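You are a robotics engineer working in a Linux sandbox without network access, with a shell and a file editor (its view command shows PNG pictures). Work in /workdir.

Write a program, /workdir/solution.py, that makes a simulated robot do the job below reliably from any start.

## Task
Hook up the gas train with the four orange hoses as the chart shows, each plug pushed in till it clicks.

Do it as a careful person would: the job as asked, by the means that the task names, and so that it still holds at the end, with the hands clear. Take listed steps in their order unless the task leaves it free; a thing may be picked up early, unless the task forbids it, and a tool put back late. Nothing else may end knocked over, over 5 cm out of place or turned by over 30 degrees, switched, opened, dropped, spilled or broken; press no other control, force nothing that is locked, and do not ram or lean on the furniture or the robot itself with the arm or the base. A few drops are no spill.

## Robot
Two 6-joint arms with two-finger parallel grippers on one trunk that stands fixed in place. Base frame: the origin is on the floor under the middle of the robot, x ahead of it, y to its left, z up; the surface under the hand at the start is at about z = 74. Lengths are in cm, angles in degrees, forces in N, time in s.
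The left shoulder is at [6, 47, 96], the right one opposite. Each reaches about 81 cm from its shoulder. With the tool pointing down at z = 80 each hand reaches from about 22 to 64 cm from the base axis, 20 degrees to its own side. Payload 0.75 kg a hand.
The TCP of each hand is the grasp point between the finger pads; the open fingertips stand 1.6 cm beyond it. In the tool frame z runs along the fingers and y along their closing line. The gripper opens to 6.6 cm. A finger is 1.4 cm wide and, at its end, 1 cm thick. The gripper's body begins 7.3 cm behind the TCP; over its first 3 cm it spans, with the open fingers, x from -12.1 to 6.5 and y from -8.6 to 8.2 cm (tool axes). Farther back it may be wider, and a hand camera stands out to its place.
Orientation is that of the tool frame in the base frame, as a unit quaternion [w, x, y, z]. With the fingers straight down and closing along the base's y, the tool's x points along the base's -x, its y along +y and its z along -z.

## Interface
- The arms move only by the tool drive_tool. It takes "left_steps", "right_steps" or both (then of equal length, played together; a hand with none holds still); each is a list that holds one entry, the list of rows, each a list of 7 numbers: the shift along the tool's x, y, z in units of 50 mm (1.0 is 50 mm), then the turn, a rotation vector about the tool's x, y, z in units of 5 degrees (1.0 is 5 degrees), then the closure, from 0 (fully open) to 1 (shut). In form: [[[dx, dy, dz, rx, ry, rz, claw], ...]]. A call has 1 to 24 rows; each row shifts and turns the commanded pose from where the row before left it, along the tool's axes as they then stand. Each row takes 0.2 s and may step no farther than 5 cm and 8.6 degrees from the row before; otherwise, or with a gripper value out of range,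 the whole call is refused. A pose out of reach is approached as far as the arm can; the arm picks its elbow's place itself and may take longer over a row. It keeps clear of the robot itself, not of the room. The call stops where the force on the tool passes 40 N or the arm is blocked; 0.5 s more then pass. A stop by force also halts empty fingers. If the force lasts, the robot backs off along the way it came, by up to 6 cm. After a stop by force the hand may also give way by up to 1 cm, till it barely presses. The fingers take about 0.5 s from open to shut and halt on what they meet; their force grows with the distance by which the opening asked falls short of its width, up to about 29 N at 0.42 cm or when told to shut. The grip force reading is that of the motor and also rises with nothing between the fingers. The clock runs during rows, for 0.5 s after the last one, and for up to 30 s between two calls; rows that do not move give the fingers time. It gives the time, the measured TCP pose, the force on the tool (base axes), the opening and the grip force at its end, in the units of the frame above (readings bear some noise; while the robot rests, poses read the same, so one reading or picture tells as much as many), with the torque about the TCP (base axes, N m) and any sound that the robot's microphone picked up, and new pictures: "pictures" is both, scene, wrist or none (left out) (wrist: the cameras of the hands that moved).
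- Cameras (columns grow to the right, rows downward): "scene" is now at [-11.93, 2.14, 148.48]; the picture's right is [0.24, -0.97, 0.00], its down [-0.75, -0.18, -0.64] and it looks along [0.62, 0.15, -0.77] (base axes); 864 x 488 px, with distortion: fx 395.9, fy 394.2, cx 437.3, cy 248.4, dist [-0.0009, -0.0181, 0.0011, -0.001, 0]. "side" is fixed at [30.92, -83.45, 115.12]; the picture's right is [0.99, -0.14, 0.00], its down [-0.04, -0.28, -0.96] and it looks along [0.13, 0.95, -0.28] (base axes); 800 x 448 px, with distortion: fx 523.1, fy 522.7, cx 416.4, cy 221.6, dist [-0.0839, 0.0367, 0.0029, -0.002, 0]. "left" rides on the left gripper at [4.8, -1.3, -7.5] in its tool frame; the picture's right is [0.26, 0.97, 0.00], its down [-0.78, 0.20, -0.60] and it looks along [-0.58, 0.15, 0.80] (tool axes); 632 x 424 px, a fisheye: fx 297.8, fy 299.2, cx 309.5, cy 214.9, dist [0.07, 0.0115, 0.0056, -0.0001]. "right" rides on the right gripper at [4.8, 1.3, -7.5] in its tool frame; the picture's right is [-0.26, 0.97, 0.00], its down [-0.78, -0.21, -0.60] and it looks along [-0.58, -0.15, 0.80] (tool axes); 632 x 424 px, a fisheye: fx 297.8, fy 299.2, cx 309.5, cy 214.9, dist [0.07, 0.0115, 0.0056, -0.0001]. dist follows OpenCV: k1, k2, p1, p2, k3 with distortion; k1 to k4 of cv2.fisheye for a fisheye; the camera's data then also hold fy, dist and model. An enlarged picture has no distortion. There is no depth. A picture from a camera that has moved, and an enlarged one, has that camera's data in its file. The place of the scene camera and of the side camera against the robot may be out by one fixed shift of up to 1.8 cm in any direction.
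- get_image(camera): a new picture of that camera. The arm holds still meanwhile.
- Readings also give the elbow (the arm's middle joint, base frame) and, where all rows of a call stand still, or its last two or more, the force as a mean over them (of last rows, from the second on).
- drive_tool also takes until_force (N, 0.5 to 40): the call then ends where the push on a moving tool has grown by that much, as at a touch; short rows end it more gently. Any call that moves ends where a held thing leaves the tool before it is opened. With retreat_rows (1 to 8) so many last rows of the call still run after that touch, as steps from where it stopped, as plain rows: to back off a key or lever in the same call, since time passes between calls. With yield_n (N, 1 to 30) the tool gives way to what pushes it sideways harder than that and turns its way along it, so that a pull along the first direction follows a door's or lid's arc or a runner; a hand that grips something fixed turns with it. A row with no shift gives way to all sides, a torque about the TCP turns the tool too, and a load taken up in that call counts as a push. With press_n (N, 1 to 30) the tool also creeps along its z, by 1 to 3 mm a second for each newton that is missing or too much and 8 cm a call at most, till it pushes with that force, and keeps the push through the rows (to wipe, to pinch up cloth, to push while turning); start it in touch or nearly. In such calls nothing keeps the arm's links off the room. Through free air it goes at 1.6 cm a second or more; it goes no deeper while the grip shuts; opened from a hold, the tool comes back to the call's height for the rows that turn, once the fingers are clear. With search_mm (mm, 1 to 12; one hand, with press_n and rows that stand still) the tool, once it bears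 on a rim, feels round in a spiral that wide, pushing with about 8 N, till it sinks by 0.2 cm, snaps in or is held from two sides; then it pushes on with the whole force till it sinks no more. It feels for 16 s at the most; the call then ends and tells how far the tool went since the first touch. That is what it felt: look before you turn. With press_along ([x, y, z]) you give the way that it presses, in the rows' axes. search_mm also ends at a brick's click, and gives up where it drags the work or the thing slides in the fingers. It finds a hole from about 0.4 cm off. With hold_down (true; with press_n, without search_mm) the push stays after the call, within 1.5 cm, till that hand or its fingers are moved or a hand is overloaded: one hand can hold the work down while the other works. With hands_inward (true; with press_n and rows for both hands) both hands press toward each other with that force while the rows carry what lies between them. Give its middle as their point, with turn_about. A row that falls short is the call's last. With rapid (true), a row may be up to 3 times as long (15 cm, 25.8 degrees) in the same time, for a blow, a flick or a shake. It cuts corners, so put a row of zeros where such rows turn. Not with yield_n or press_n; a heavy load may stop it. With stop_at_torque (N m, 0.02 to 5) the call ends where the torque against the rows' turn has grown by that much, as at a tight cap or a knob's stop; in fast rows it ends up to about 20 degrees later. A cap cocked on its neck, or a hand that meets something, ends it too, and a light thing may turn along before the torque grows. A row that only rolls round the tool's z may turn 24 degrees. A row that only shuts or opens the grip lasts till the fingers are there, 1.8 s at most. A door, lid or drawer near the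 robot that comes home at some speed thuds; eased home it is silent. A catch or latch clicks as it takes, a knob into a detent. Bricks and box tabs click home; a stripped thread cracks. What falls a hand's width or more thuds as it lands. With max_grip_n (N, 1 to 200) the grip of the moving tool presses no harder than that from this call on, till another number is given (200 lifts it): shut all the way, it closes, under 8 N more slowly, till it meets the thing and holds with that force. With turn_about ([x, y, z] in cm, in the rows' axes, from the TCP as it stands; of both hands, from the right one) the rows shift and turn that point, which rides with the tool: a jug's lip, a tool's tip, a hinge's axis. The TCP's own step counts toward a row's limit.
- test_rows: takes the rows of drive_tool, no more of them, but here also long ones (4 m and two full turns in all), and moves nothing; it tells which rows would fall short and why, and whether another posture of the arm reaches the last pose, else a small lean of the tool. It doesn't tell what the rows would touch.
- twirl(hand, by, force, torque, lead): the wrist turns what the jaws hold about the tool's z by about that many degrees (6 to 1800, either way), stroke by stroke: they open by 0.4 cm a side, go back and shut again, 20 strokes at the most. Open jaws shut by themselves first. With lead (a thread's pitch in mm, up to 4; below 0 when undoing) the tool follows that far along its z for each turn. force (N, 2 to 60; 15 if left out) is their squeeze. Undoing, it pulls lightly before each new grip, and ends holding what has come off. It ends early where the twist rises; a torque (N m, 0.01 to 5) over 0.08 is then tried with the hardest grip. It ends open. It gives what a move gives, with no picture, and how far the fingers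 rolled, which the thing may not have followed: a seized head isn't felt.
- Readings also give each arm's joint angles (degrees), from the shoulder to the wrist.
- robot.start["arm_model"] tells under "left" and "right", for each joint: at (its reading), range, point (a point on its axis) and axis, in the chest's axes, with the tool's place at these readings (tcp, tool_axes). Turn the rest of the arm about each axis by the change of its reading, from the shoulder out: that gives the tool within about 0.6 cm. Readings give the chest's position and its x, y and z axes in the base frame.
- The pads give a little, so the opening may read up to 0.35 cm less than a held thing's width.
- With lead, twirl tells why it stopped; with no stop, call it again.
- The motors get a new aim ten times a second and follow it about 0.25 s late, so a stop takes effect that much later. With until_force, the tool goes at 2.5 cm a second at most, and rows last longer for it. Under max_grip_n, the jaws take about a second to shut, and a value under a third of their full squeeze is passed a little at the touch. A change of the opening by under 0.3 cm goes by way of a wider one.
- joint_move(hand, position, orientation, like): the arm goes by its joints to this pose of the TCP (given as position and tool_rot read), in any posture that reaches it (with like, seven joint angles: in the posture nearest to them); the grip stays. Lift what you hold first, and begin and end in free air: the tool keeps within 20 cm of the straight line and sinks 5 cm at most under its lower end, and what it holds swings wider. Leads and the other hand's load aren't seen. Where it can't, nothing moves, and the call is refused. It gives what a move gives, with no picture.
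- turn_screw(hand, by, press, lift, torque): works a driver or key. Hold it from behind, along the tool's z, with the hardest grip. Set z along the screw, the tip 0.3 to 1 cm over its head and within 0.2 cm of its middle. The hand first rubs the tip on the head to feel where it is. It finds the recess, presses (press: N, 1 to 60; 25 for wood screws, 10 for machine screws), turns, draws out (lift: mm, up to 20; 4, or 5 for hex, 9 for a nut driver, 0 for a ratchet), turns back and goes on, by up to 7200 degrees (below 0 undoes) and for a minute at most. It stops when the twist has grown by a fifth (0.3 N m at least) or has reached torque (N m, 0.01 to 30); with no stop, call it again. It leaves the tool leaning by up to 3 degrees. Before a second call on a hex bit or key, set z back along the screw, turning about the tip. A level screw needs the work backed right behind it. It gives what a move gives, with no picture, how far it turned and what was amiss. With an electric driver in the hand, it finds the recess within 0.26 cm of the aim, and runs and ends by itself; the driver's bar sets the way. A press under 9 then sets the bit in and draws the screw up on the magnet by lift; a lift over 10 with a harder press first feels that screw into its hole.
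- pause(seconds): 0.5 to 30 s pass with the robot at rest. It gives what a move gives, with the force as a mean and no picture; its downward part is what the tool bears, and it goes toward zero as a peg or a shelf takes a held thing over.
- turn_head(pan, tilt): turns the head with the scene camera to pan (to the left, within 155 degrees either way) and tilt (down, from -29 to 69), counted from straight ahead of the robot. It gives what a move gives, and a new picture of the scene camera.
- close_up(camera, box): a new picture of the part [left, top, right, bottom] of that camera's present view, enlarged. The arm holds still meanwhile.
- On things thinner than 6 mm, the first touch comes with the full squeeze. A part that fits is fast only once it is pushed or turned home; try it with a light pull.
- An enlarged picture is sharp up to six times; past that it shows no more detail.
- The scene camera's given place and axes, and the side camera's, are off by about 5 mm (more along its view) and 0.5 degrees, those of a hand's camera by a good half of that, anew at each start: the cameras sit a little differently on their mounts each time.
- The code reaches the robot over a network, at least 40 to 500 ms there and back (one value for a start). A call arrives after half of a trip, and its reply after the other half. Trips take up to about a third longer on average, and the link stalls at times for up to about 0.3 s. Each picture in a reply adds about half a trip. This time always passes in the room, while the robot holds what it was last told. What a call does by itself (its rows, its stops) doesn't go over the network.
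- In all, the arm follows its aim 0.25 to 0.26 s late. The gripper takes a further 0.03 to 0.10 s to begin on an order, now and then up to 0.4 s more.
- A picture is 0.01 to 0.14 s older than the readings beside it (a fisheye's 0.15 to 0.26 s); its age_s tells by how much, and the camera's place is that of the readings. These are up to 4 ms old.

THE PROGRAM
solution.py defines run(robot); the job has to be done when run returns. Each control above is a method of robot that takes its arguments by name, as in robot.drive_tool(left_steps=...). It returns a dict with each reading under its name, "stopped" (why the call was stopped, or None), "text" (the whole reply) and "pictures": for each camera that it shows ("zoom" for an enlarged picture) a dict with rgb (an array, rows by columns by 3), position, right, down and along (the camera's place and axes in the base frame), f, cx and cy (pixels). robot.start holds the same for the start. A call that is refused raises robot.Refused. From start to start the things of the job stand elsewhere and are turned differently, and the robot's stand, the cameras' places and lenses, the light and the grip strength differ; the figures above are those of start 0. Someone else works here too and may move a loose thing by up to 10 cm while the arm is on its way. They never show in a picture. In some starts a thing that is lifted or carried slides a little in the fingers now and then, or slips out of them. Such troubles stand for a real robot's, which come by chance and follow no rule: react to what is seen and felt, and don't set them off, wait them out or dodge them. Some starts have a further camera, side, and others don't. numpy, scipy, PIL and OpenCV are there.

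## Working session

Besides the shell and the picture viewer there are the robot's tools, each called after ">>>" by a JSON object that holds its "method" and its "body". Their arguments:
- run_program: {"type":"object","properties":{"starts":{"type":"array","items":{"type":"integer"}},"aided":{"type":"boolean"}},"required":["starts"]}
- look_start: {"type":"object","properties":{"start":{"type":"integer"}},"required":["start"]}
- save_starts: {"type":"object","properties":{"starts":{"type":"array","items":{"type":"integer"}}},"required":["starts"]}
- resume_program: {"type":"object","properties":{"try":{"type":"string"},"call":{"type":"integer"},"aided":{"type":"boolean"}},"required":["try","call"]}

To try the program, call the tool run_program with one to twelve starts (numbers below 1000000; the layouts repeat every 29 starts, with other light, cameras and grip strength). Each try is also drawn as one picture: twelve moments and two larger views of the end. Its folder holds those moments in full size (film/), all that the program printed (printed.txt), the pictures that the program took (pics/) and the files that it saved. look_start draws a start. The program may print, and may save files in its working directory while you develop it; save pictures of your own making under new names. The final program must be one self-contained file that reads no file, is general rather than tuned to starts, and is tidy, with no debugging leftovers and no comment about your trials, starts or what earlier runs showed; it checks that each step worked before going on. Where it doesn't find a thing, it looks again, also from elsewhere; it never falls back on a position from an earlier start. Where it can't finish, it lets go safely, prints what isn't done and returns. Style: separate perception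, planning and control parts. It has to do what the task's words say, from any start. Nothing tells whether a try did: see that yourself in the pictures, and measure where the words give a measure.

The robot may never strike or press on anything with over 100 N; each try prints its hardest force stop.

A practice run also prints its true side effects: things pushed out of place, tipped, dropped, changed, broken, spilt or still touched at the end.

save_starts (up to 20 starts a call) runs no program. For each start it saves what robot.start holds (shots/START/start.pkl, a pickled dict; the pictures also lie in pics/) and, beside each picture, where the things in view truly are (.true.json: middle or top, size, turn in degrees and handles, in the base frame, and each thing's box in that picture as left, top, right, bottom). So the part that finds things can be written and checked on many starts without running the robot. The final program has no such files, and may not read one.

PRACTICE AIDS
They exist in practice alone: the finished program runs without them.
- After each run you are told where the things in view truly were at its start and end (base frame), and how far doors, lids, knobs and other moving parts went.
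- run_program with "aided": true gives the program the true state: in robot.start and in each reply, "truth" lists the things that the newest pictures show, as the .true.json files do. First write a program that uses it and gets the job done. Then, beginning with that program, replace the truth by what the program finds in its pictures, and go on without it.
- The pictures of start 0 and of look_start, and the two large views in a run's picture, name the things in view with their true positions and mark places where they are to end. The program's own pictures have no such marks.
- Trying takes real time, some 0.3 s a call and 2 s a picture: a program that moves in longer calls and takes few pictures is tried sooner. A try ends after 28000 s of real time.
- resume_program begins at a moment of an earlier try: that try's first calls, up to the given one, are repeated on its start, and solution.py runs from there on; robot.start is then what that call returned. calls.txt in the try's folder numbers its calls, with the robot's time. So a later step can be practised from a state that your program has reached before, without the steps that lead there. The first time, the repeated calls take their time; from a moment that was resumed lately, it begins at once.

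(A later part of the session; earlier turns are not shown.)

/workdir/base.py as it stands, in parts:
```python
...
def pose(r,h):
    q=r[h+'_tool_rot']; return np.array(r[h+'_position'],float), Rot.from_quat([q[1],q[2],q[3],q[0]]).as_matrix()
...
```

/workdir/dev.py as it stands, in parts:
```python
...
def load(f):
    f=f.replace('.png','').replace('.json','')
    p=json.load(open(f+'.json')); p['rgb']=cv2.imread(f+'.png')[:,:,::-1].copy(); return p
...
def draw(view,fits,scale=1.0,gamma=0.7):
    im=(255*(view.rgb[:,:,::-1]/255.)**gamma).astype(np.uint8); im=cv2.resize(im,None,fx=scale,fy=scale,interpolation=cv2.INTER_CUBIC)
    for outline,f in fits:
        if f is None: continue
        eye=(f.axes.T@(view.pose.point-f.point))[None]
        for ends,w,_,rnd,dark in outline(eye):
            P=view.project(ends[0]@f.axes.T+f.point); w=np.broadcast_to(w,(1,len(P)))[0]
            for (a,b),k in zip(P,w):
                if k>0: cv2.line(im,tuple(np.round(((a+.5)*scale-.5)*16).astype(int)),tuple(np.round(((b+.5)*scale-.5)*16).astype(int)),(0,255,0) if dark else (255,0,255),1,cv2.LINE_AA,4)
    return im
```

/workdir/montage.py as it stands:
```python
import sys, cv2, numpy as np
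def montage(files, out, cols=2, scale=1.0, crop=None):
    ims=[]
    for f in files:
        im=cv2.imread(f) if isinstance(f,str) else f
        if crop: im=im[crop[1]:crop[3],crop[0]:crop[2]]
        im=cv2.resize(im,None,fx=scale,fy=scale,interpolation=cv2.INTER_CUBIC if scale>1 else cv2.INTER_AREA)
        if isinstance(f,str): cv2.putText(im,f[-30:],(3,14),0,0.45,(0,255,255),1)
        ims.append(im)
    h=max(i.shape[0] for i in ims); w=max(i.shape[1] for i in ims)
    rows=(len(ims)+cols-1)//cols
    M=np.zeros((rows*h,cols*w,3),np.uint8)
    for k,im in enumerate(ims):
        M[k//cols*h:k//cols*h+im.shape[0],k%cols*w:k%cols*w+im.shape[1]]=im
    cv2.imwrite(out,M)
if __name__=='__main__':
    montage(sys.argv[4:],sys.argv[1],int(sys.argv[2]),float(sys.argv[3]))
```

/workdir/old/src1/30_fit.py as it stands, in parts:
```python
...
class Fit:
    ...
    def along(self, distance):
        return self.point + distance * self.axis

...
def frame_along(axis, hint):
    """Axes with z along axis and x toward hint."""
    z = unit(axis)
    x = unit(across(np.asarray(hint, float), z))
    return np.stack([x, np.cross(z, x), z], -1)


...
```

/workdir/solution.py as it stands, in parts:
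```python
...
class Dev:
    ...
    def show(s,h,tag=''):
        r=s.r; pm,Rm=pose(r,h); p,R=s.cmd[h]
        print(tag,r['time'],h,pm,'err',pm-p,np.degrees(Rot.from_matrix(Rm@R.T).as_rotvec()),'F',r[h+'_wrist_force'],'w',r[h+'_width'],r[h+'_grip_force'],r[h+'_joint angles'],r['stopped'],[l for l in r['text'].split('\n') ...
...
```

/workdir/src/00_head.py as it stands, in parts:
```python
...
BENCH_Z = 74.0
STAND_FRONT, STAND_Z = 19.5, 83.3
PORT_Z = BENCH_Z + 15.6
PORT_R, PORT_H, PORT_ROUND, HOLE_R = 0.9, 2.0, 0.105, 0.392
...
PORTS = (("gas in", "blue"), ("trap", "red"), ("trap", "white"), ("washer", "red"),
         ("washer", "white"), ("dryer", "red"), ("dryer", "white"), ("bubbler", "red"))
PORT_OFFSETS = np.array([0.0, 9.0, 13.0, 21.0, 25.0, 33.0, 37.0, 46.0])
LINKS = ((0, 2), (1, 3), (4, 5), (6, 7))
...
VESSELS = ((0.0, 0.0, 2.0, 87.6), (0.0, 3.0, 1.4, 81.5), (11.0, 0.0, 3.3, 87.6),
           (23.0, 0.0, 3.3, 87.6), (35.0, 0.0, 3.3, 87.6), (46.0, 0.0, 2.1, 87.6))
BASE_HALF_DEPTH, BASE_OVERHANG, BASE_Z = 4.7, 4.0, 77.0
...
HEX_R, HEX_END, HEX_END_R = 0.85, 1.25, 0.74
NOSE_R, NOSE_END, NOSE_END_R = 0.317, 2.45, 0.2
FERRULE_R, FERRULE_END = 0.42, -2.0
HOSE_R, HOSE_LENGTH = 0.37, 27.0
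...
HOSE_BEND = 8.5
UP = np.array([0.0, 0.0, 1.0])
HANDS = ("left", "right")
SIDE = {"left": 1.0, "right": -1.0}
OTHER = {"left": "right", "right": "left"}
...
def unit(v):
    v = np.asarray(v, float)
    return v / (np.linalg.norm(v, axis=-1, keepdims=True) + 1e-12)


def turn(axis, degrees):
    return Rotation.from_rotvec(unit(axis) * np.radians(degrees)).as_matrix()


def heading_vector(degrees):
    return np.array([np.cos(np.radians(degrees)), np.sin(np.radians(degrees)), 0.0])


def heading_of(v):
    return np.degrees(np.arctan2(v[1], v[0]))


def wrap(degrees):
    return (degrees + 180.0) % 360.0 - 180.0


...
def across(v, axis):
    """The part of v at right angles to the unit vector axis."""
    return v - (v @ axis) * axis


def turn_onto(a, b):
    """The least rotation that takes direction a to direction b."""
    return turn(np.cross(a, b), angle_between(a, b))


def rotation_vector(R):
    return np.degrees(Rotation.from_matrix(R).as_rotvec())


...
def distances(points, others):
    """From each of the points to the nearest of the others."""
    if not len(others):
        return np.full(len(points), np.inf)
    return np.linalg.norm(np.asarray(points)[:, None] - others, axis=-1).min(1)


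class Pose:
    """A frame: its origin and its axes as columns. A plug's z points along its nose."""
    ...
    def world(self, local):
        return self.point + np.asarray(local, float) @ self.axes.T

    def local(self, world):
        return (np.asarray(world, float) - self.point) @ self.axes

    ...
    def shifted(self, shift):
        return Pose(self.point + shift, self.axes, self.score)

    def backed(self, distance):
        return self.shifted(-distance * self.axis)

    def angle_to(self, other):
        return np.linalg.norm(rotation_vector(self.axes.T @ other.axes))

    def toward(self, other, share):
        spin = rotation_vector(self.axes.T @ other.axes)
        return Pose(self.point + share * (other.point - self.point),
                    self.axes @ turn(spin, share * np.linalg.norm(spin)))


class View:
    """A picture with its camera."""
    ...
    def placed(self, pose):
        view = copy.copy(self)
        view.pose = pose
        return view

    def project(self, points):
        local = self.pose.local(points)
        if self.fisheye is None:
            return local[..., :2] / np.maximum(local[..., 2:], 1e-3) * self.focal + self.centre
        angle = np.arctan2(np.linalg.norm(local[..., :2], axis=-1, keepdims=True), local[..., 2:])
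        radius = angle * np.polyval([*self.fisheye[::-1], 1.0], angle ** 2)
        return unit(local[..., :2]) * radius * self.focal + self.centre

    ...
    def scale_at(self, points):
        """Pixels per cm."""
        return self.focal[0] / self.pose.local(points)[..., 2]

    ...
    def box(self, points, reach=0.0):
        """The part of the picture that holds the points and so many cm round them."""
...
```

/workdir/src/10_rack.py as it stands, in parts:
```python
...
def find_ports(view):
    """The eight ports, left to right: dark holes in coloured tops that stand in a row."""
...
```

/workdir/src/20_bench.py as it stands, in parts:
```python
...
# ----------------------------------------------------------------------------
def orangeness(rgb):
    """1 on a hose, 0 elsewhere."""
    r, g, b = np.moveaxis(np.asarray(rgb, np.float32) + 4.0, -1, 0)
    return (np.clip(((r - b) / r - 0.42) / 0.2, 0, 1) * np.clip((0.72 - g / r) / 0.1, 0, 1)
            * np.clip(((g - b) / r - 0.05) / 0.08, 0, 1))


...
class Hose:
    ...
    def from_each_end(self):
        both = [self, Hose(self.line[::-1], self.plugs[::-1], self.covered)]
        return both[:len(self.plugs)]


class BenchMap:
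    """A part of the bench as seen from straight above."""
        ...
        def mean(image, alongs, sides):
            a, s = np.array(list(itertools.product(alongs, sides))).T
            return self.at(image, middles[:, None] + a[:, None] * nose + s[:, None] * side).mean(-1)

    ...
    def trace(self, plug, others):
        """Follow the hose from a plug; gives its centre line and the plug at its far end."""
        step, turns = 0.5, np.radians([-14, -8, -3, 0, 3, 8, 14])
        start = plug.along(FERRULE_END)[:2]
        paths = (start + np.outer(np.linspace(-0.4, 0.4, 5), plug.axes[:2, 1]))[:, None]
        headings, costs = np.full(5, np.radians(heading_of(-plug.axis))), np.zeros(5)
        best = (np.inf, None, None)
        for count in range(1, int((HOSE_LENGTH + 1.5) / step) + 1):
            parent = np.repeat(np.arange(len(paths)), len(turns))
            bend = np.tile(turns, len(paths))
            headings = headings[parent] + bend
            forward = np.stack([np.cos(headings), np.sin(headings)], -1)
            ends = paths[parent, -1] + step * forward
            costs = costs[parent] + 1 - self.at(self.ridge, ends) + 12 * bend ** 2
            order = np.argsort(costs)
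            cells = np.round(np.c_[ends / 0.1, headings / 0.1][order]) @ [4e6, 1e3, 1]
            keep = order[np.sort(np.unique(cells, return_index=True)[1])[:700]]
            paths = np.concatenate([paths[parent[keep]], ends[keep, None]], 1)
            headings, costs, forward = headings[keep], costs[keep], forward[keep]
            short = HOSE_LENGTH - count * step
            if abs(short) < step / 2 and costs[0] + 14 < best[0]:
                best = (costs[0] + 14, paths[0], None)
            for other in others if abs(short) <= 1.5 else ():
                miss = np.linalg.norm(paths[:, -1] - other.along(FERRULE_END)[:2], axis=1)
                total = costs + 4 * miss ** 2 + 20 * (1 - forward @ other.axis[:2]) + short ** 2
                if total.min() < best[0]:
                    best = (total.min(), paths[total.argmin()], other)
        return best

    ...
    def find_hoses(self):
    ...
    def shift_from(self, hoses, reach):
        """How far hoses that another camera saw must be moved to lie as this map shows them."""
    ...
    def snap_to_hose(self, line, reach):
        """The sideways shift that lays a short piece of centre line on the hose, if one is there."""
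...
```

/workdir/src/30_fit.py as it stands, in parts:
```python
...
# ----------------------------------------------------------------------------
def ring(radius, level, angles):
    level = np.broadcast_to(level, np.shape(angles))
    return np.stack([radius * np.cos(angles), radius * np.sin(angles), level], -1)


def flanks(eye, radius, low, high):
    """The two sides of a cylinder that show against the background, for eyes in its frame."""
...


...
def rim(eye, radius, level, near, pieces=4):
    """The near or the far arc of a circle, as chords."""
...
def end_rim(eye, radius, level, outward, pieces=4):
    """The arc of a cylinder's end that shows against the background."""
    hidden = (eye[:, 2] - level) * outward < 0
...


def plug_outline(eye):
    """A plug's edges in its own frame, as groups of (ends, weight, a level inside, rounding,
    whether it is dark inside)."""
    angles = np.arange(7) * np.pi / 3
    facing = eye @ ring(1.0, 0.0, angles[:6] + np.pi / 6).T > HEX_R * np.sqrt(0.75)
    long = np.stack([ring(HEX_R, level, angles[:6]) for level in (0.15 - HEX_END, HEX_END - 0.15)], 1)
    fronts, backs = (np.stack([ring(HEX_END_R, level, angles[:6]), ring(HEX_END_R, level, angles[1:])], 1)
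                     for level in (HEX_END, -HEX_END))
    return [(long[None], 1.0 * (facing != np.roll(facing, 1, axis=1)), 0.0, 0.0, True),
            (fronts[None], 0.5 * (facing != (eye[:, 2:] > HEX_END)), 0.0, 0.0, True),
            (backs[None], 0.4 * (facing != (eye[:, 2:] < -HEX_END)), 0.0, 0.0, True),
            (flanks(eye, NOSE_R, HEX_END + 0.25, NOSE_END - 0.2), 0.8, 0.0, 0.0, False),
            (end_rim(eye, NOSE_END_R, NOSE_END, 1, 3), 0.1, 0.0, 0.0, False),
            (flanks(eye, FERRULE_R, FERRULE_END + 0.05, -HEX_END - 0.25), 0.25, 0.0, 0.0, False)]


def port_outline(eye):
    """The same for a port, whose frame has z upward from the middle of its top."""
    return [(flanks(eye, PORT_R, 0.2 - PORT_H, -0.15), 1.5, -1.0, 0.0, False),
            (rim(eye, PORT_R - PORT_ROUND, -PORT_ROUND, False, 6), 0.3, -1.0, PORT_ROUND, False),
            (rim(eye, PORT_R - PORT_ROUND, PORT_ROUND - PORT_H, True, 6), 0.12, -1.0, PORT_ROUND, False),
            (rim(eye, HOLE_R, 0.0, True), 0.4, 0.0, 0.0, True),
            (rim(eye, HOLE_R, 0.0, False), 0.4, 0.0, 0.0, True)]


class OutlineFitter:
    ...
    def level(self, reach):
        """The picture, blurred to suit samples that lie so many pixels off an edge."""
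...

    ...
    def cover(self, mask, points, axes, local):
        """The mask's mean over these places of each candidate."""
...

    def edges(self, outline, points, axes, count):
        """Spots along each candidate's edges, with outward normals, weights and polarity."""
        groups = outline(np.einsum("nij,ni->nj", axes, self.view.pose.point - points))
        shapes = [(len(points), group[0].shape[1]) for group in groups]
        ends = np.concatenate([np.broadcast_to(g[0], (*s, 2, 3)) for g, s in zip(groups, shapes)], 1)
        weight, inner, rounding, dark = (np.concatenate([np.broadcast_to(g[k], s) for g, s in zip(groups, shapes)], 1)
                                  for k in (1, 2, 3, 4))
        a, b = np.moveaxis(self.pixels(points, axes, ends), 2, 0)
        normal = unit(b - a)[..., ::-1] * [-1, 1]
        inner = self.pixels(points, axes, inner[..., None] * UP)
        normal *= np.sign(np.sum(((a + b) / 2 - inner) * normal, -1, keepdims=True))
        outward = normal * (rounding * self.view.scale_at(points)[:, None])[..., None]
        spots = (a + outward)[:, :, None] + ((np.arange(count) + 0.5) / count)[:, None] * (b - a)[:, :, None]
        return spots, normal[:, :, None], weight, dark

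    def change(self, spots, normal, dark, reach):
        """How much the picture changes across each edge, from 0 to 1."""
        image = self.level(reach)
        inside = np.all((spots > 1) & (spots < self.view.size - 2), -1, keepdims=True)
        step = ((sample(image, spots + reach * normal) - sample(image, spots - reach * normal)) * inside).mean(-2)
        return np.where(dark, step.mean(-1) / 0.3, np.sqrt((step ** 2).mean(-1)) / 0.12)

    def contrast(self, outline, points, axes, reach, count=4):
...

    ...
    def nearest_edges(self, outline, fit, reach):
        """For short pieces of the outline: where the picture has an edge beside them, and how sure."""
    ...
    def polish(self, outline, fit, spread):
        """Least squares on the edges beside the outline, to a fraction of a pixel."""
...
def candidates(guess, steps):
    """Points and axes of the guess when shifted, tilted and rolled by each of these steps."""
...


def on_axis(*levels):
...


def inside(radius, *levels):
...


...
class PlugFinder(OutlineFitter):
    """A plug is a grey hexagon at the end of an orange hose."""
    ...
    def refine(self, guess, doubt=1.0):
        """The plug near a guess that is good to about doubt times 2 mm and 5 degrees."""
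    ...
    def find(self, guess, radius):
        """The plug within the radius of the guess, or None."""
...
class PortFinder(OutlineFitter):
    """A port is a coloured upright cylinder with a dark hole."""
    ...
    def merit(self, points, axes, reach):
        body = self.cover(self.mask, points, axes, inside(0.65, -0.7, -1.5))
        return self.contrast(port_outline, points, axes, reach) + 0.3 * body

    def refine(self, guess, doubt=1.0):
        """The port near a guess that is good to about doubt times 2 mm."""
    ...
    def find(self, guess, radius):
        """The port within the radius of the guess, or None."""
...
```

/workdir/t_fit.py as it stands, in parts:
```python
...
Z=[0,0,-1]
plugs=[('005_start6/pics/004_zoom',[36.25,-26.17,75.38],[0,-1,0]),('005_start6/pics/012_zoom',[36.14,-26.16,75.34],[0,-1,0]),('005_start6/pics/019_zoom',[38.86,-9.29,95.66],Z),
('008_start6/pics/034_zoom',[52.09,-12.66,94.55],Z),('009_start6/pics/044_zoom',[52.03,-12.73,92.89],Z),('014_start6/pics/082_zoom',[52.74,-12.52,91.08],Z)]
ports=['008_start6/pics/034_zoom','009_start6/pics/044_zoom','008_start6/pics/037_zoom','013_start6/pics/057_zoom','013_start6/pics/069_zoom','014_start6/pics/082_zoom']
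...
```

View /workdir/v/a.png

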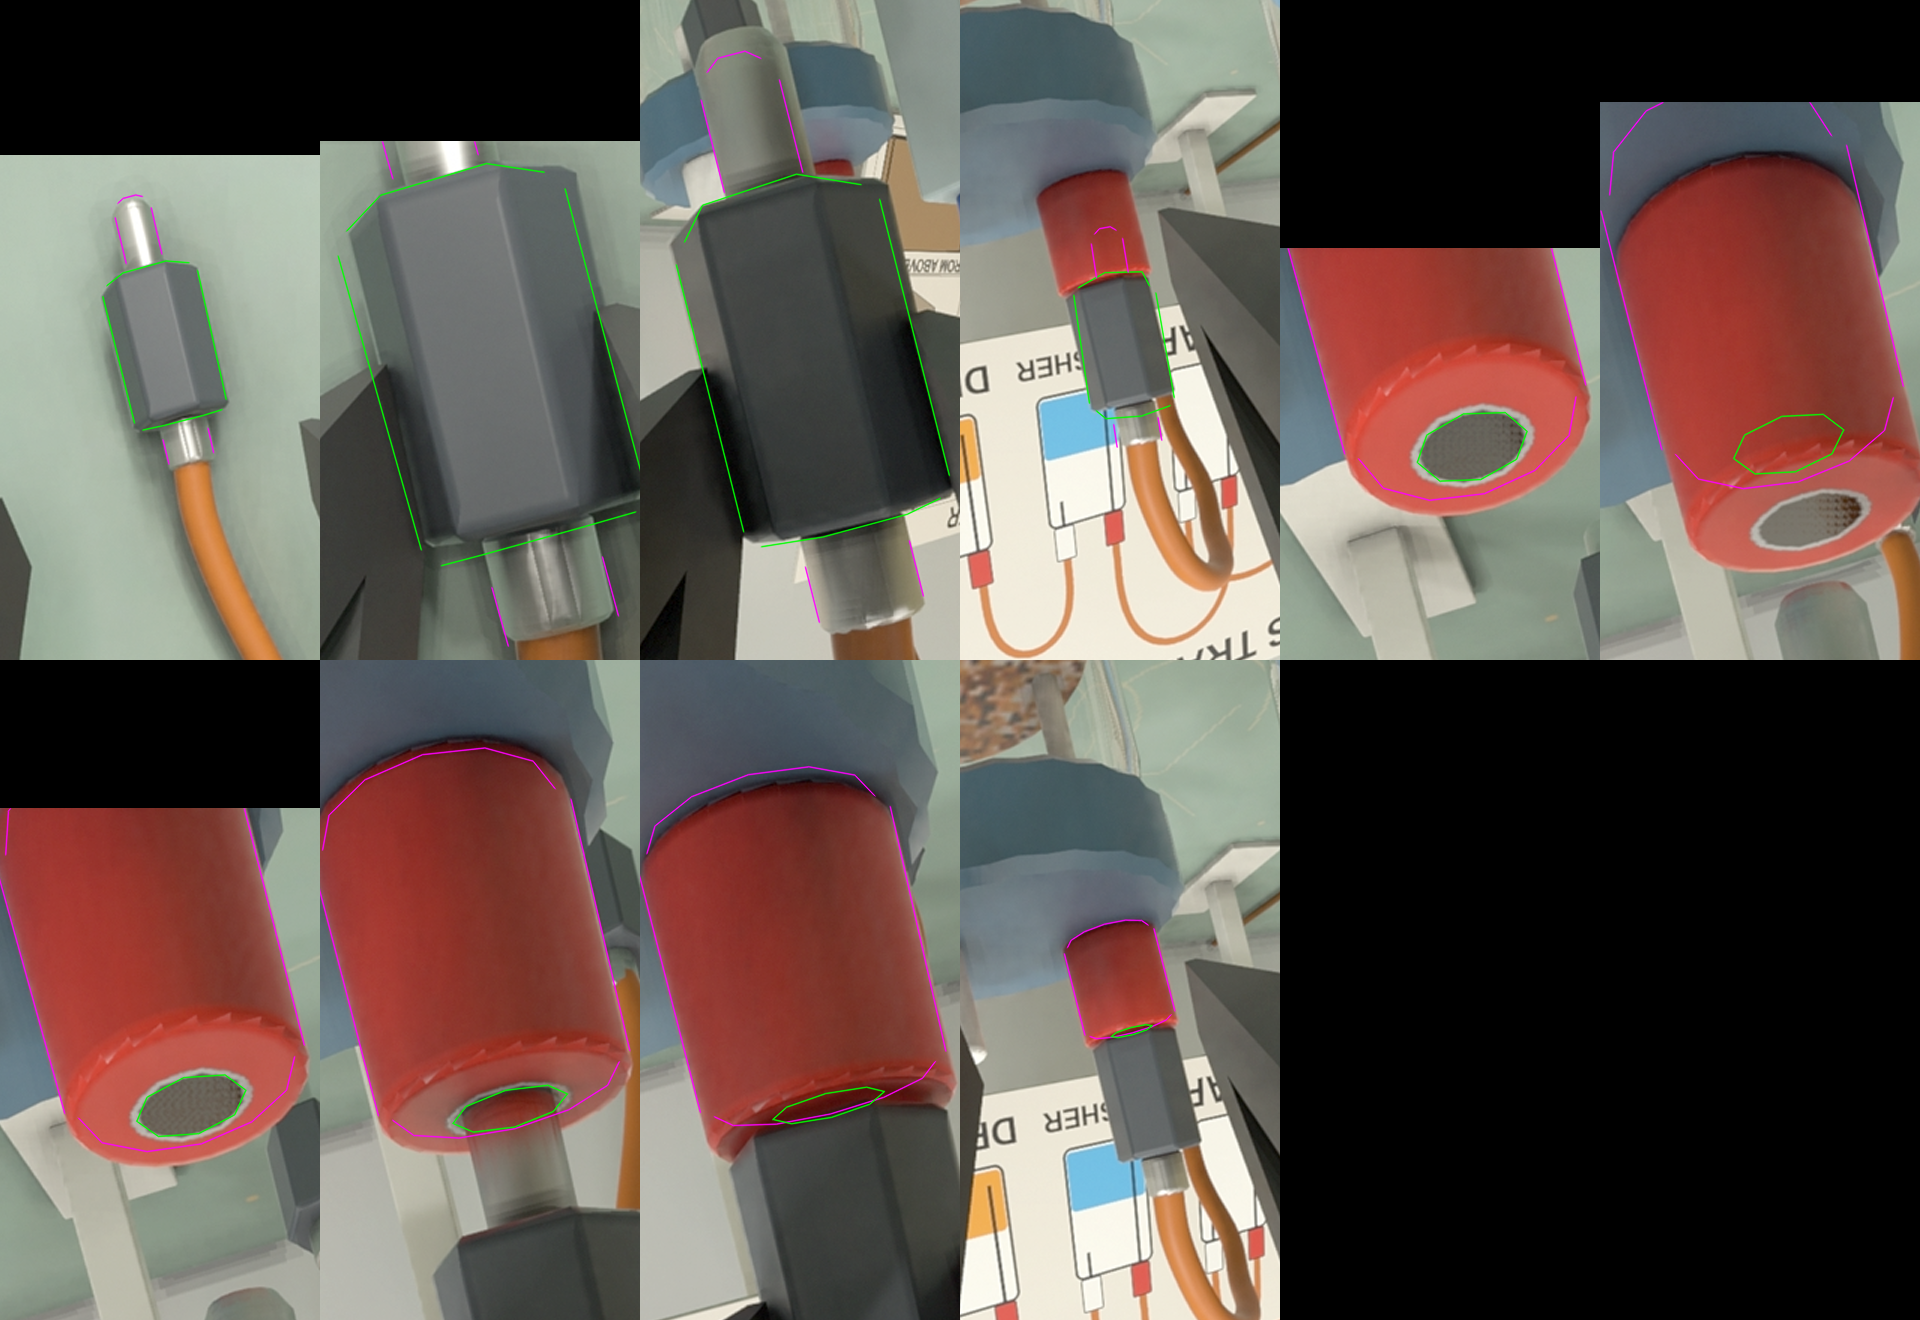

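```bash
cd /workdir; python3 - <<'E'
s=open('/workdir/src/30_fit.py').read()
s=s.replace('''    """A plug's edges in its own frame, as groups of (ends, weight, a level inside, rounding,
    whether it is dark inside)."""''','''    """A plug's edges in its own frame, as groups of (ends, weight, a level inside, rounding,
    the step in brightness of a clear edge: above 0 if it is dark inside, below 0 if either way)."""''')
s=s.replace('''    return [(long[None], 1.0 * (facing != np.roll(facing, 1, axis=1)), 0.0, 0.0, True),
            (fronts[None], 0.5 * (facing != (eye[:, 2:] > HEX_END)), 0.0, 0.0, True),
            (backs[None], 0.4 * (facing != (eye[:, 2:] < -HEX_END)), 0.0, 0.0, True),
            (flanks(eye, NOSE_R, HEX_END + 0.25, NOSE_END - 0.2), 0.8, 0.0, 0.0, False),
            (end_rim(eye, NOSE_END_R, NOSE_END, 1, 3), 0.1, 0.0, 0.0, False),
            (flanks(eye, FERRULE_R, FERRULE_END + 0.05, -HEX_END - 0.25), 0.25, 0.0, 0.0, False)]''',
'''    before = np.roll(facing, 1, axis=1)
    ridges = 1.0 * (facing & before)
    front_rim, back_rim = 1.0 * (facing != (eye[:, 2:] > HEX_END)), 1.0 * (facing != (eye[:, 2:] < -HEX_END))
    return [(long[None], 1.0 * (facing != before), 0.0, 0.0, DARK),
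            (long[None], shared(0.6, ridges), 0.0, 0.0, FAINT),
            (fronts[None], shared(1.4, front_rim), 0.0, 0.0, DARK),
            (backs[None], shared(1.1, back_rim), 0.0, 0.0, DARK),
            (flanks(eye, NOSE_R, HEX_END + 0.25, NOSE_END - 0.2), 0.8, 0.0, 0.0, PLAIN),
            (end_rim(eye, NOSE_END_R, NOSE_END, 1, 3), 0.15, 0.0, 0.0, PLAIN),
            (flanks(eye, FERRULE_R, FERRULE_END + 0.05, -HEX_END - 0.25), 0.25, 0.0, 0.0, PLAIN)]''')
s=s.replace('''def plug_outline''','''def shared(total, shown):
    return total * shown / (shown.sum(1, keepdims=True) + 1e-6)


def plug_outline''')
s=s.replace('''def ring(''','''DARK, PLAIN, FAINT = 0.3, -0.12, -0.05


def ring(''')
s=s.replace('''    return [(flanks(eye, PORT_R, 0.2 - PORT_H, -0.15), 1.5, -1.0, 0.0, False),
            (rim(eye, PORT_R - PORT_ROUND, -PORT_ROUND, False, 6), 0.3, -1.0, PORT_ROUND, False),
            (rim(eye, PORT_R - PORT_ROUND, PORT_ROUND - PORT_H, True, 6), 0.12, -1.0, PORT_ROUND, False),
            (rim(eye, HOLE_R, 0.0, True), 0.4, 0.0, 0.0, True),
            (rim(eye, HOLE_R, 0.0, False), 0.4, 0.0, 0.0, True)]''','''    return [(flanks(eye, PORT_R, 0.2 - PORT_H, -0.15), 1.5, -1.0, 0.0, PLAIN),
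            (rim(eye, PORT_R - PORT_ROUND, -PORT_ROUND, False, 6), 0.3, -1.0, PORT_ROUND, PLAIN),
            (rim(eye, PORT_R - PORT_ROUND, PORT_ROUND - PORT_H, True, 6), 0.25, -1.0, PORT_ROUND, PLAIN),
            (rim(eye, HOLE_R, 0.0, True), 0.3, 0.0, 0.0, DARK),
            (rim(eye, HOLE_R, 0.0, False), 0.3, 0.0, 0.0, DARK)]''')
s=s.replace("return np.where(dark, step.mean(-1) / 0.3, np.sqrt((step ** 2).mean(-1)) / 0.12)","return np.where(kind > 0, step.mean(-1), -np.sqrt((step ** 2).mean(-1))) / kind")
s=s.replace('''        weight, inner, rounding, dark = (np.concatenate([np.broadcast_to(g[k], s) for g, s in zip(groups, shapes)], 1)
                                  for k in (1, 2, 3, 4))''','''        weight, inner, rounding, kind = (
            np.concatenate([np.broadcast_to(g[k], s) for g, s in zip(groups, shapes)], 1) for k in (1, 2, 3, 4))''')
s=s.replace('weight, dark','weight, kind').replace('normal, dark','normal, kind').replace('weights and polarity','weights and kinds')
s=s.replace('''        body = self.cover(self.mask, points, axes, inside(0.65, -0.7, -1.5))
        return self.contrast(port_outline, points, axes, reach) + 0.3 * body''','''        body = self.cover(self.mask, points, axes, inside(0.7, -0.4, -1.1, -1.8))
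        beyond = self.cover(self.mask, points, axes, on_axis(0.6, 0.9, -2.9, -3.2))
        return self.contrast(port_outline, points, axes, reach) + 0.4 * body - 0.15 * beyond''')
open('/workdir/src/30_fit.py','w').write(s)
s=open('/workdir/dev.py').read()
s=s.replace('(0,255,0) if dark else','(0,255,0) if dark>0 else')
open('/workdir/dev.py','w').write(s)
E
cat > t_cal.py <<'E'
import dev
from dev import *
from scipy.optimize import least_squares
dev.HEX_END_R=0.79
plugs=[('005_start6/pics/004_zoom',[36.25,-26.17,75.38],[.06,-1,0]),('005_start6/pics/012_zoom',[36.14,-26.16,75.34],[.07,-1,0]),('005_start6/pics/019_zoom',[38.86,-9.29,95.66],[-.04,-.1,-1]),
('008_start6/pics/034_zoom',[52.09,-12.66,94.55],[-.06,0,-1]),('009_start6/pics/044_zoom',[52.03,-12.73,92.89],[-.06,0,-1]),('014_start6/pics/082_zoom',[52.74,-12.52,91.08],[-.03,-.05,-1])]
items=[]; sp=np.array([.35,.15,.15,4,5,12]); o=plug_outline
for f,p,ax in plugs:
    v=View(load('runs/'+f)); F=PlugFinder(v)
    A=[F.refine(Pose(p,frame_along(ax,p-v.pose.point)@turn(UP,r)),0.7) for r in (-20,0,20)]
    print(f,[(a.along(2.45),round(a.score,3)) for a in A]); items.append([f,F,max(A,key=lambda a:a.score)])
names=['HEX_R','HEX_END_R','NOSE_R','NOSE_END','NOSE_END_R','FERRULE_R']
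for it in range(4):
    meas=[F.nearest_edges(o,a,5.0 if it<2 else 3.0) for f,F,a in items]
    x0=np.array([getattr(dev,n) for n in names])
    def res(x):
        for n,v,v0 in zip(names,x,x0): setattr(dev,n,v0+0.01*v)
        out=[0.05*x[:len(names)]]
        for k,((f,F,a),(found,normal,sure)) in enumerate(zip(items,meas)):
            st=x[len(names)+6*k:][:6]; spots=F.edges(o,*candidates(a,st[None]*sp),4)[0][0]
            out+= [(np.sum((spots-found)*normal,-1)*np.sqrt(4*sure)).ravel(),st*0.2]
        return np.concatenate(out)
    s=least_squares(res,np.zeros(len(names)+6*len(items)),loss='cauchy',f_scale=0.8,max_nfev=10); res(s.x)
    for k,I in enumerate(items):
        p,A=candidates(I[2],s.x[len(names)+6*k:][:6][None]*sp); I[2]=Pose(p[0],A[0])
    print({n:round(float(getattr(dev,n)),3) for n in names},s.cost)
ims=[]
for f,F,a in items:
    b=F.polish(o,a,sp); print(f,b.point,b.axis,round(b.score,2))
    k=160/F.view.scale_at(b.point); im=draw(F.view,[(o,b)],k); im=cv2.copyMakeBorder(im,500,500,500,500,0); c=(F.view.project(b.along(0.3))*k+500).astype(int); ims.append(im[c[1]-400:c[1]+400,c[0]-220:c[0]+220])
montage(ims[:3]+ims[4:5],'v/a.png',4,1.0)
E
rm -f v/a.png; time python3 t_cal.py
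```

```text
005_start6/pics/004_zoom [(array([ 36.42, -28.65,  75.19]), 0.485), (array([ 36.42, -28.65,  75.19]), 0.486), (array([ 36.42, -28.65,  75.2 ]), 0.485)]
005_start6/pics/012_zoom [(array([ 36.33, -28.56,  75.38]), 0.322), (array([ 36.35, -28.56,  75.26]), 0.319), (array([ 36.34, -28.56,  75.37]), 0.321)]
005_start6/pics/019_zoom [(array([38.83, -9.45, 93.21]), 0.545), (array([38.82, -9.45, 93.21]), 0.541), (array([38.82, -9.45, 93.21]), 0.541)]
008_start6/pics/034_zoom [(array([ 51.96, -12.65,  92.13]), 0.468), (array([ 51.95, -12.65,  92.13]), 0.469), (array([ 51.95, -12.65,  92.13]), 0.469)]
009_start6/pics/044_zoom [(array([ 51.69, -12.74,  90.54]), 0.461), (array([ 51.68, -12.74,  90.54]), 0.465), (array([ 51.68, -12.74,  90.54]), 0.464)]
014_start6/pics/082_zoom [(array([ 52.78, -12.6 ,  88.62]), 0.445), (array([ 52.8 , -12.58,  88.62]), 0.443), (array([ 52.79, -12.6 ,  88.61]), 0.447)]
{'HEX_R': 0.85, 'HEX_END_R': 0.768, 'NOSE_R': 0.339, 'NOSE_END': 2.447, 'NOSE_END_R': 0.234, 'FERRULE_R': 0.427} 82.6887034705957
{'HEX_R': 0.852, 'HEX_END_R': 0.766, 'NOSE_R': 0.341, 'NOSE_END': 2.437, 'NOSE_END_R': 0.248, 'FERRULE_R': 0.429} 80.66864626827606
{'HEX_R': 0.854, 'HEX_END_R': 0.783, 'NOSE_R': 0.342, 'NOSE_END': 2.448, 'NOSE_END_R': 0.256, 'FERRULE_R': 0.432} 44.283826419039556
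{'HEX_R': 0.857, 'HEX_END_R': 0.793, 'NOSE_R': 0.344, 'NOSE_END': 2.46, 'NOSE_END_R': 0.258, 'FERRULE_R': 0.433} 45.982811509827485
005_start6/pics/004_zoom [ 36.29 -26.24  75.06] [ 0.07 -1.    0.03] 0.47
005_start6/pics/012_zoom [ 36.15 -26.1   75.27] [ 0.08 -0.99 -0.09] 0.33
005_start6/pics/019_zoom [38.95 -9.15 95.65] [-0.04 -0.09 -1.  ] 0.56
008_start6/pics/034_zoom [ 52.23 -12.66  94.55] [-0.05 -0.01 -1.  ] 0.52
009_start6/pics/044_zoom [ 51.97 -12.76  92.96] [-0.03  0.   -1.  ] 0.47
014_start6/pics/082_zoom [ 53.18 -12.3   91.01] [-0.04 -0.07 -1.  ] 0.45
real	0m35.527s
user	0m33.796s
sys	0m0.831s
```

View /workdir/v/a.png

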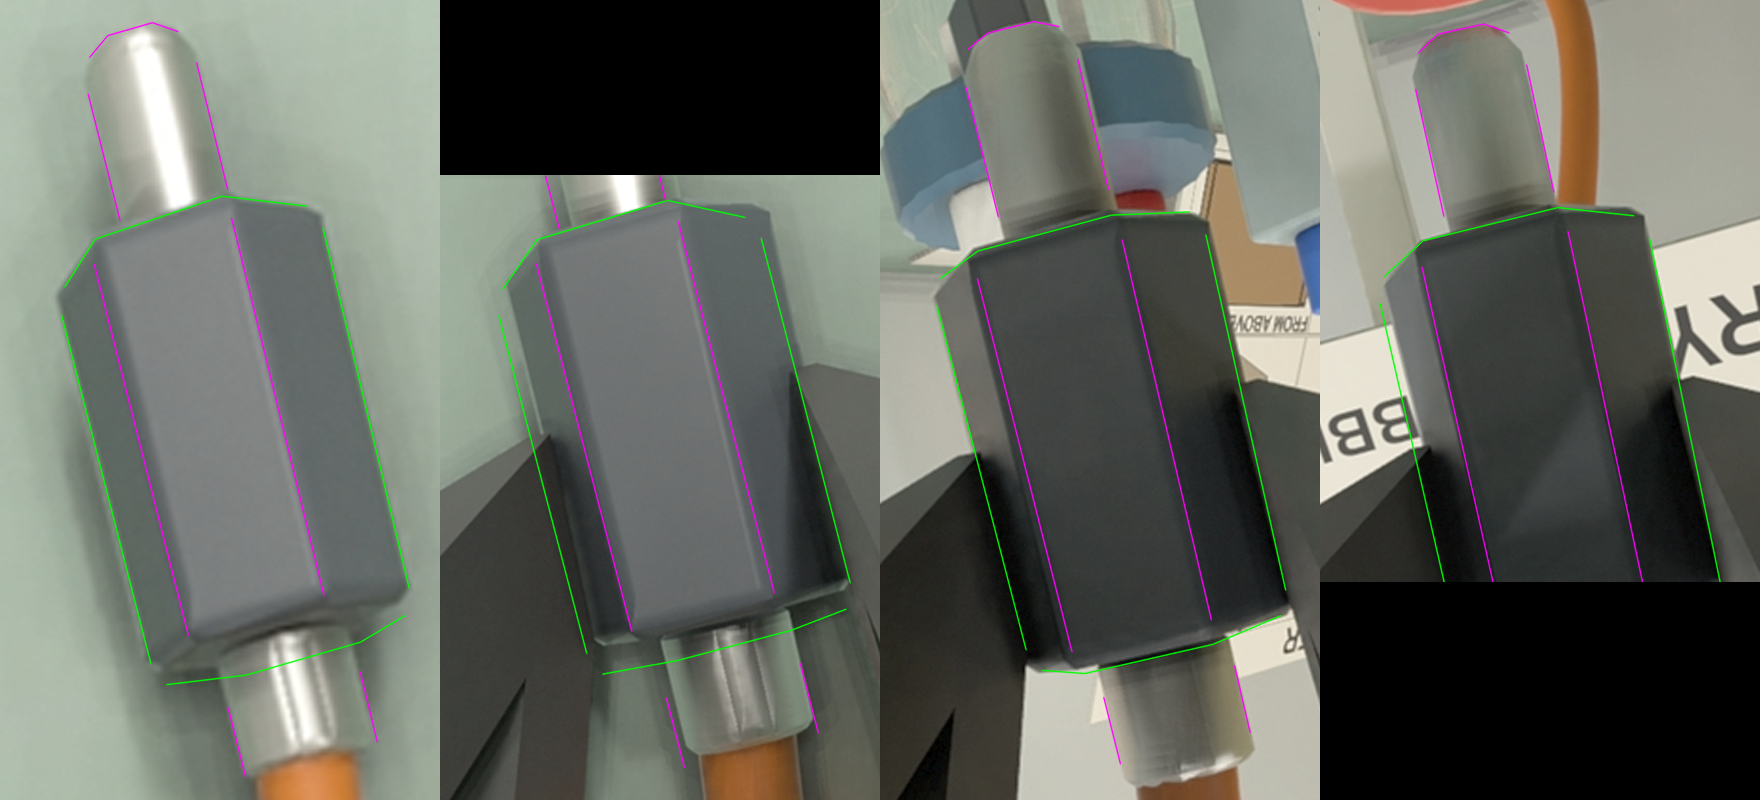

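```bash
cd /workdir; sed -i 's/^HEX_R, HEX_END, HEX_END_R = .*/HEX_R, HEX_END, HEX_END_R = 0.835, 1.2, 0.77/; s/^NOSE_R, NOSE_END, NOSE_END_R = .*/NOSE_R, NOSE_END, NOSE_END_R = 0.335, 2.4, 0.25/; s/^FERRULE_R, FERRULE_END = .*/FERRULE_R, FERRULE_END = 0.43, -2.0/' src/00_head.py
cat > src/40_plan.py <<'E'
# ----------------------------------------------------------------------------
# Planning: the arms' kinematics
# ----------------------------------------------------------------------------
UPPER_ARM, UPPER_ARM_BEND, FOREARM, HAND_LENGTH = 30.59, 11.31, 30.0, 19.97
# The six joints that move. The wrist keeps to one side of its straight posture.
JOINT_RANGES = np.array([[-175, 175], [-104, 70], [16, 178], [-175, 175], [10, 126], [-175, 175]], float)
JOINT_STIFFNESS = np.array([6.0, 6.0, 6.0, 1.0, 1.5, 1.0])  # N m per degree
X_AXIS, Y_AXIS = np.eye(3)[:2]
TOOL_ON_WRIST = turn(Y_AXIS, 90)
POINTING_DOWN = turn(Y_AXIS, 180)


def shoulder(hand):
    return np.array([6.0, 47.0 * SIDE[hand], 96.0])


def forward(hand, q):
    """The tool's pose at these joint angles."""
    sign = -SIDE[hand]
    base = turn(UP, sign * q[0])
    forearm = base @ turn(Y_AXIS, q[1] + q[2] - 90)
    wrist = shoulder(hand) + base @ turn(Y_AXIS, q[1] + UPPER_ARM_BEND) @ UP * UPPER_ARM + FOREARM * forearm[:, 0]
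    axes = forearm @ Rotation.from_euler("XYX", q[3:] * [sign, 1, sign], degrees=True).as_matrix() @ TOOL_ON_WRIST
    return Pose(wrist + HAND_LENGTH * axes[:, 2], axes)


def inverse(hand, pose):
    """The joint angles for a pose of the tool; beyond reach, those of the stretched arm."""
    sign = -SIDE[hand]
    wrist = pose.along(-HAND_LENGTH) - shoulder(hand)
    span = np.linalg.norm(wrist)
    rise = np.degrees(np.arcsin(wrist[2] / span))
    upper, lower = (np.degrees(np.arccos(np.clip((a * a + span ** 2 - b * b) / (2 * a * span), -1, 1)))
                    for a, b in ((UPPER_ARM, FOREARM), (FOREARM, UPPER_ARM)))
    lift, pitch = 90 - rise - upper - UPPER_ARM_BEND, lower - rise
    m = (turn(UP, heading_of(wrist)) @ turn(Y_AXIS, pitch)).T @ pose.axes @ TOOL_ON_WRIST.T
    roll, bend, twist = np.degrees([np.arctan2(m[1, 0], -m[2, 0]), np.arccos(np.clip(m[0, 0], -1, 1)),
                                    np.arctan2(m[0, 1], m[0, 2])])
    return np.array([sign * heading_of(wrist), lift, pitch + 90 - lift, sign * roll, bend, sign * twist])


def joint_room(hand, poses):
    """The least that any joint has left of its range in these poses."""
    q = np.array([inverse(hand, pose) for pose in poses])
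    return np.minimum(q - JOINT_RANGES[:, 0], JOINT_RANGES[:, 1] - q).min()


def jacobian(hand, q):
    """How far the TCP moves for a degree of each joint."""
    here = forward(hand, q).point
    return np.array([forward(hand, q + step).point - here for step in 0.01 * np.eye(6)]).T / 0.01


def joint_path(hand, start, goal, count=12):
    a, b = inverse(hand, start), inverse(hand, goal)
    return [forward(hand, a + share * (b - a)) for share in np.linspace(0, 1, count + 1)[1:-1]] + [goal]


# ----------------------------------------------------------------------------
# Planning: what is in the way
# ----------------------------------------------------------------------------
FULL_OPENING, FINGERTIP = 6.6, 1.6


def finger_points(opening):
    """The fingers are wedges."""
    return np.array([(side * min(0.7 + 0.28 * back, 2.5), hand * (opening / 2 + thick * min(0.1 + 0.47 * back, 2.6)),
                      FINGERTIP - back)
                     for back in (0.0, 1.0, 2.0, 3.2, 4.3, 5.4, 7.0, 8.5)
                     for side in (-1, 0, 1) for hand in (-1, 1) for thick in (0, 1)])


BODY_POINTS = np.array([*itertools.product((-1.8, 1.8), np.linspace(-7.8, 7.8, 9), (-7.0, -9.7)),
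                        *itertools.product((4.0, 6.3), (-2.2, 2.2), (-7.0, -9.0)),
                        *itertools.product((-7.5, -12.1), (-2.2, 2.2), (-8.9, -13.2)),
                        *itertools.product((-3.0, 3.0), (-3.0, 3.0), (-14.0, -18.0, -22.0))])


def hanging_hose(start, outward, rise, length):
    """The centre line and the plug of a hose that leaves a fixed place so many degrees above level."""
    angles = np.radians(np.linspace(0.5, 75, 150))
    places = -FERRULE_END * np.array([np.sin(angles), np.cos(angles)])
    tips, line, count = angles, [places], int(length / 0.25)
    for _ in range(count):
        angles = angles + places[0] / HOSE_BEND ** 2 * length / count
        places = places + np.array([np.sin(angles), np.cos(angles)]) * length / count
        line.append(places)
    k = np.argmax(angles > np.radians(90 + rise))
    plane = np.array([-heading_vector(outward), UP])
    line = np.array(line)[::-1, :, k] @ plane
    nose = -np.array([np.sin(tips[k]), np.cos(tips[k])]) @ plane
    return line - line[0] + start, Pose(start - line[0], frame_along(nose, heading_vector(outward)))


class Rack:
    """The row of ports, and the plugs that sit in them."""

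    def __init__(self, ports):
        self.ports = ports
        self.plugged = set()

    @property
    def frame(self):
        """At the first port's foot: x away from the robot, y to the left."""
        left = unit((self.ports[0] - self.ports[-1]) * [1, 1, 0])
        return Pose(self.ports[0] * [1, 1, 0], np.stack([np.cross(left, UP), left, UP], -1))

    @property
    def x(self):
        return self.ports[:, 0].mean()

    def clearance(self, points):
        """How far the nearest of the points is from the rack, its hoses and the robot's stand."""
        x, y, z = self.frame.local(points).T
        gaps = [np.maximum(points[:, 0] - STAND_FRONT, z - STAND_Z),
                np.max([np.abs(x) - BASE_HALF_DEPTH, y - BASE_OVERHANG, -y - PORT_OFFSETS[-1] - BASE_OVERHANG,
                        z - BASE_Z], 0)]
        posts = [(offset, 0.0, PORT_R, PORT_Z + 7.0 * (k in self.plugged)) for k, offset in enumerate(PORT_OFFSETS)]
        for offset, before, radius, top in (*VESSELS, *posts):
            gaps.append(np.maximum(np.hypot(x + before, y + offset) - radius, z - top))
        return np.min(gaps)

    def room(self, pose, opening):
        return self.clearance(pose.world(np.concatenate([finger_points(opening), BODY_POINTS])))


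def shortfall(value, wanted):
    return max(0.0, wanted - value)


def parked(hand):
    return Pose([28.0, 43.0 * SIDE[hand], 104.0], POINTING_DOWN)


def route(hand, rack, start, goal, opening, hoses=()):
    """A path between two poses that keeps off the rack, the bench and hoses in the air."""
    outline = np.concatenate([finger_points(opening)[::5], BODY_POINTS])

    def aside(pose, back, height):
        x, y, z = pose.point
        return Pose([min(x, rack.x - back), y, max(z, height)], pose.axes)

    def cost(pose):
        points = pose.world(outline)
        return (shortfall(rack.clearance(points), 3.0) ** 2 + shortfall(points[:, 2].min(), BENCH_Z + 4.0) ** 2
                + 0.5 * shortfall(distances(points, hoses).min(), 4.0) ** 2)

    choices = [[]]
    for back, height in ((12, 88), (12, 97), (21, 92), (21, 100)):
        first, last = aside(start, back, height), aside(goal, back, height)
        choices += [[first], [last], [first, last]]
    paths = []
    for between in choices:
        if not between or joint_room(hand, between) > 2:
            stops = [start, *between, goal]
            path = [pose for a, b in zip(stops, stops[1:]) for pose in joint_path(hand, a, b, 8)]
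            steps = np.linalg.norm(np.diff([start.point] + [pose.point for pose in path], axis=0), axis=1)
            paths.append((steps @ (0.3 + np.array([cost(pose) for pose in path])) + len(between), path))
    return min(paths, key=lambda option: option[0])[1]


# ----------------------------------------------------------------------------
# Planning: grasps
# ----------------------------------------------------------------------------
# A plug is taken from behind and aside, so that the hand's camera sees its nose and the port.
GRIP_ANGLE = 60.0
NOSE_IN_TOOL = turn(Y_AXIS, GRIP_ANGLE) @ UP
AHEAD_IN_TOOL = turn(Y_AXIS, GRIP_ANGLE - 90) @ UP
GRIPPED_PLUG = Pose(0.5 * NOSE_IN_TOOL + 0.65 * AHEAD_IN_TOOL, frame_along(NOSE_IN_TOOL, AHEAD_IN_TOOL))
RELEASE_OPENING, CATCH_OPENING = 2.7, 5.0
# The lifted hose hangs from a hand that is tipped so far toward its long end.
LIFT_TIP = 30.0


def gripping(plug, heading):
    """The tool's pose for taking a plug while it faces this way."""
    return Pose(plug.point, frame_along(plug.axis, heading_vector(heading))) @ GRIPPED_PLUG.inverse()


def upright_plug(port, height):
    """A plug with its nose so high over the port."""
    return Pose(port + (height + NOSE_END) * UP, POINTING_DOWN)


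def pinching(spot, heading, tip, lean):
    """The tool's pose on a hose that runs on along the heading: tipped toward that end, leaning aside."""
    axes = turn(UP, heading) @ turn(X_AXIS, lean) @ turn(Y_AXIS, -tip) @ POINTING_DOWN
    return Pose(spot, axes).backed(FINGERTIP - HOSE_R)


def cheapest(options):
    """What the option of least cost holds, cost first; None if there is no option."""
    return min(options, key=lambda option: option[0], default=None)


def port_heading(hand, rack, port, wanted):
    """The cost of plugging this port with this hand, and the way to face for it."""
    options = []
    for heading in range(-45, 46, 5):
        seated, over = (gripping(upright_plug(rack.ports[port], height), heading) for height in (-1.2, 4.5))
        joints = joint_room(hand, [seated, over, over.backed(4.0), seated.backed(7.0)])
        room = rack.room(seated.shifted(1.5 * UP), RELEASE_OPENING)
        if joints > 5 and room > 0.2:
            options.append((abs(heading - wanted) / 20 + shortfall(joints, 25) / 6 + 4 * shortfall(room, 1.0), heading))
    return cheapest(options)


def catch_heading(hand, rack, plug, hose_heading, wanted):
    """The cost of taking a hanging plug with this hand, and the way to face for it."""
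    options = []
    for heading in range(-70, 71, 5):
        pose = gripping(plug, heading)
        path = [pose.backed(distance) for distance in (0.0, 4.0, 11.0)]
        joints = joint_room(hand, path)
        room = min(rack.room(p, CATCH_OPENING) for p in path)
        low = pose.world(BODY_POINTS)[:, 2].min() - BENCH_Z
        if joints > 4 and room > 0.3 and low > 1.0 and abs(wrap(hose_heading - heading)) < 135:
            options.append((abs(heading - wanted) / 20 + shortfall(joints, 25) / 6 + shortfall(room, 3.0), heading))
    return cheapest(options)


class Pinch:
    """Where and how a hand takes a hose from the bench."""

    def __init__(self, hand, hose, index, tip, lean, opening):
        self.hand, self.hose, self.tip, self.lean, self.opening = hand, hose, tip, lean, opening
        self.piece, self.spot = hose.line[max(index - 4, 0):index + 5], hose.line[index]
        self.long_end = HOSE_LENGTH - TRACE_STEP * index
        self.heading = heading_of(hose.line[index + 2] - hose.line[index - 2])

    def pose(self, shift=0.0):
        return pinching(self.spot + shift, self.heading, self.tip, self.lean)

    def lookout(self):
        """From here the hand's camera sees the spot and the plug beside it."""
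        return self.pose().backed(9.5).shifted(0.5 * (self.hose.line[0] - self.spot))


def plan_pinch(hand, rack, hoses):
    """The cost of the best pinch that this hand can make, and that pinch."""
    options = []
    for whole in hoses:
        others = [hose.line for hose in hoses if hose is not whole]
        plugs = [plug.world(inside(0.5, -1.5, 0.0, 1.2, 2.0)) for hose in hoses for plug in hose.plugs]
        others = np.concatenate(others + plugs)
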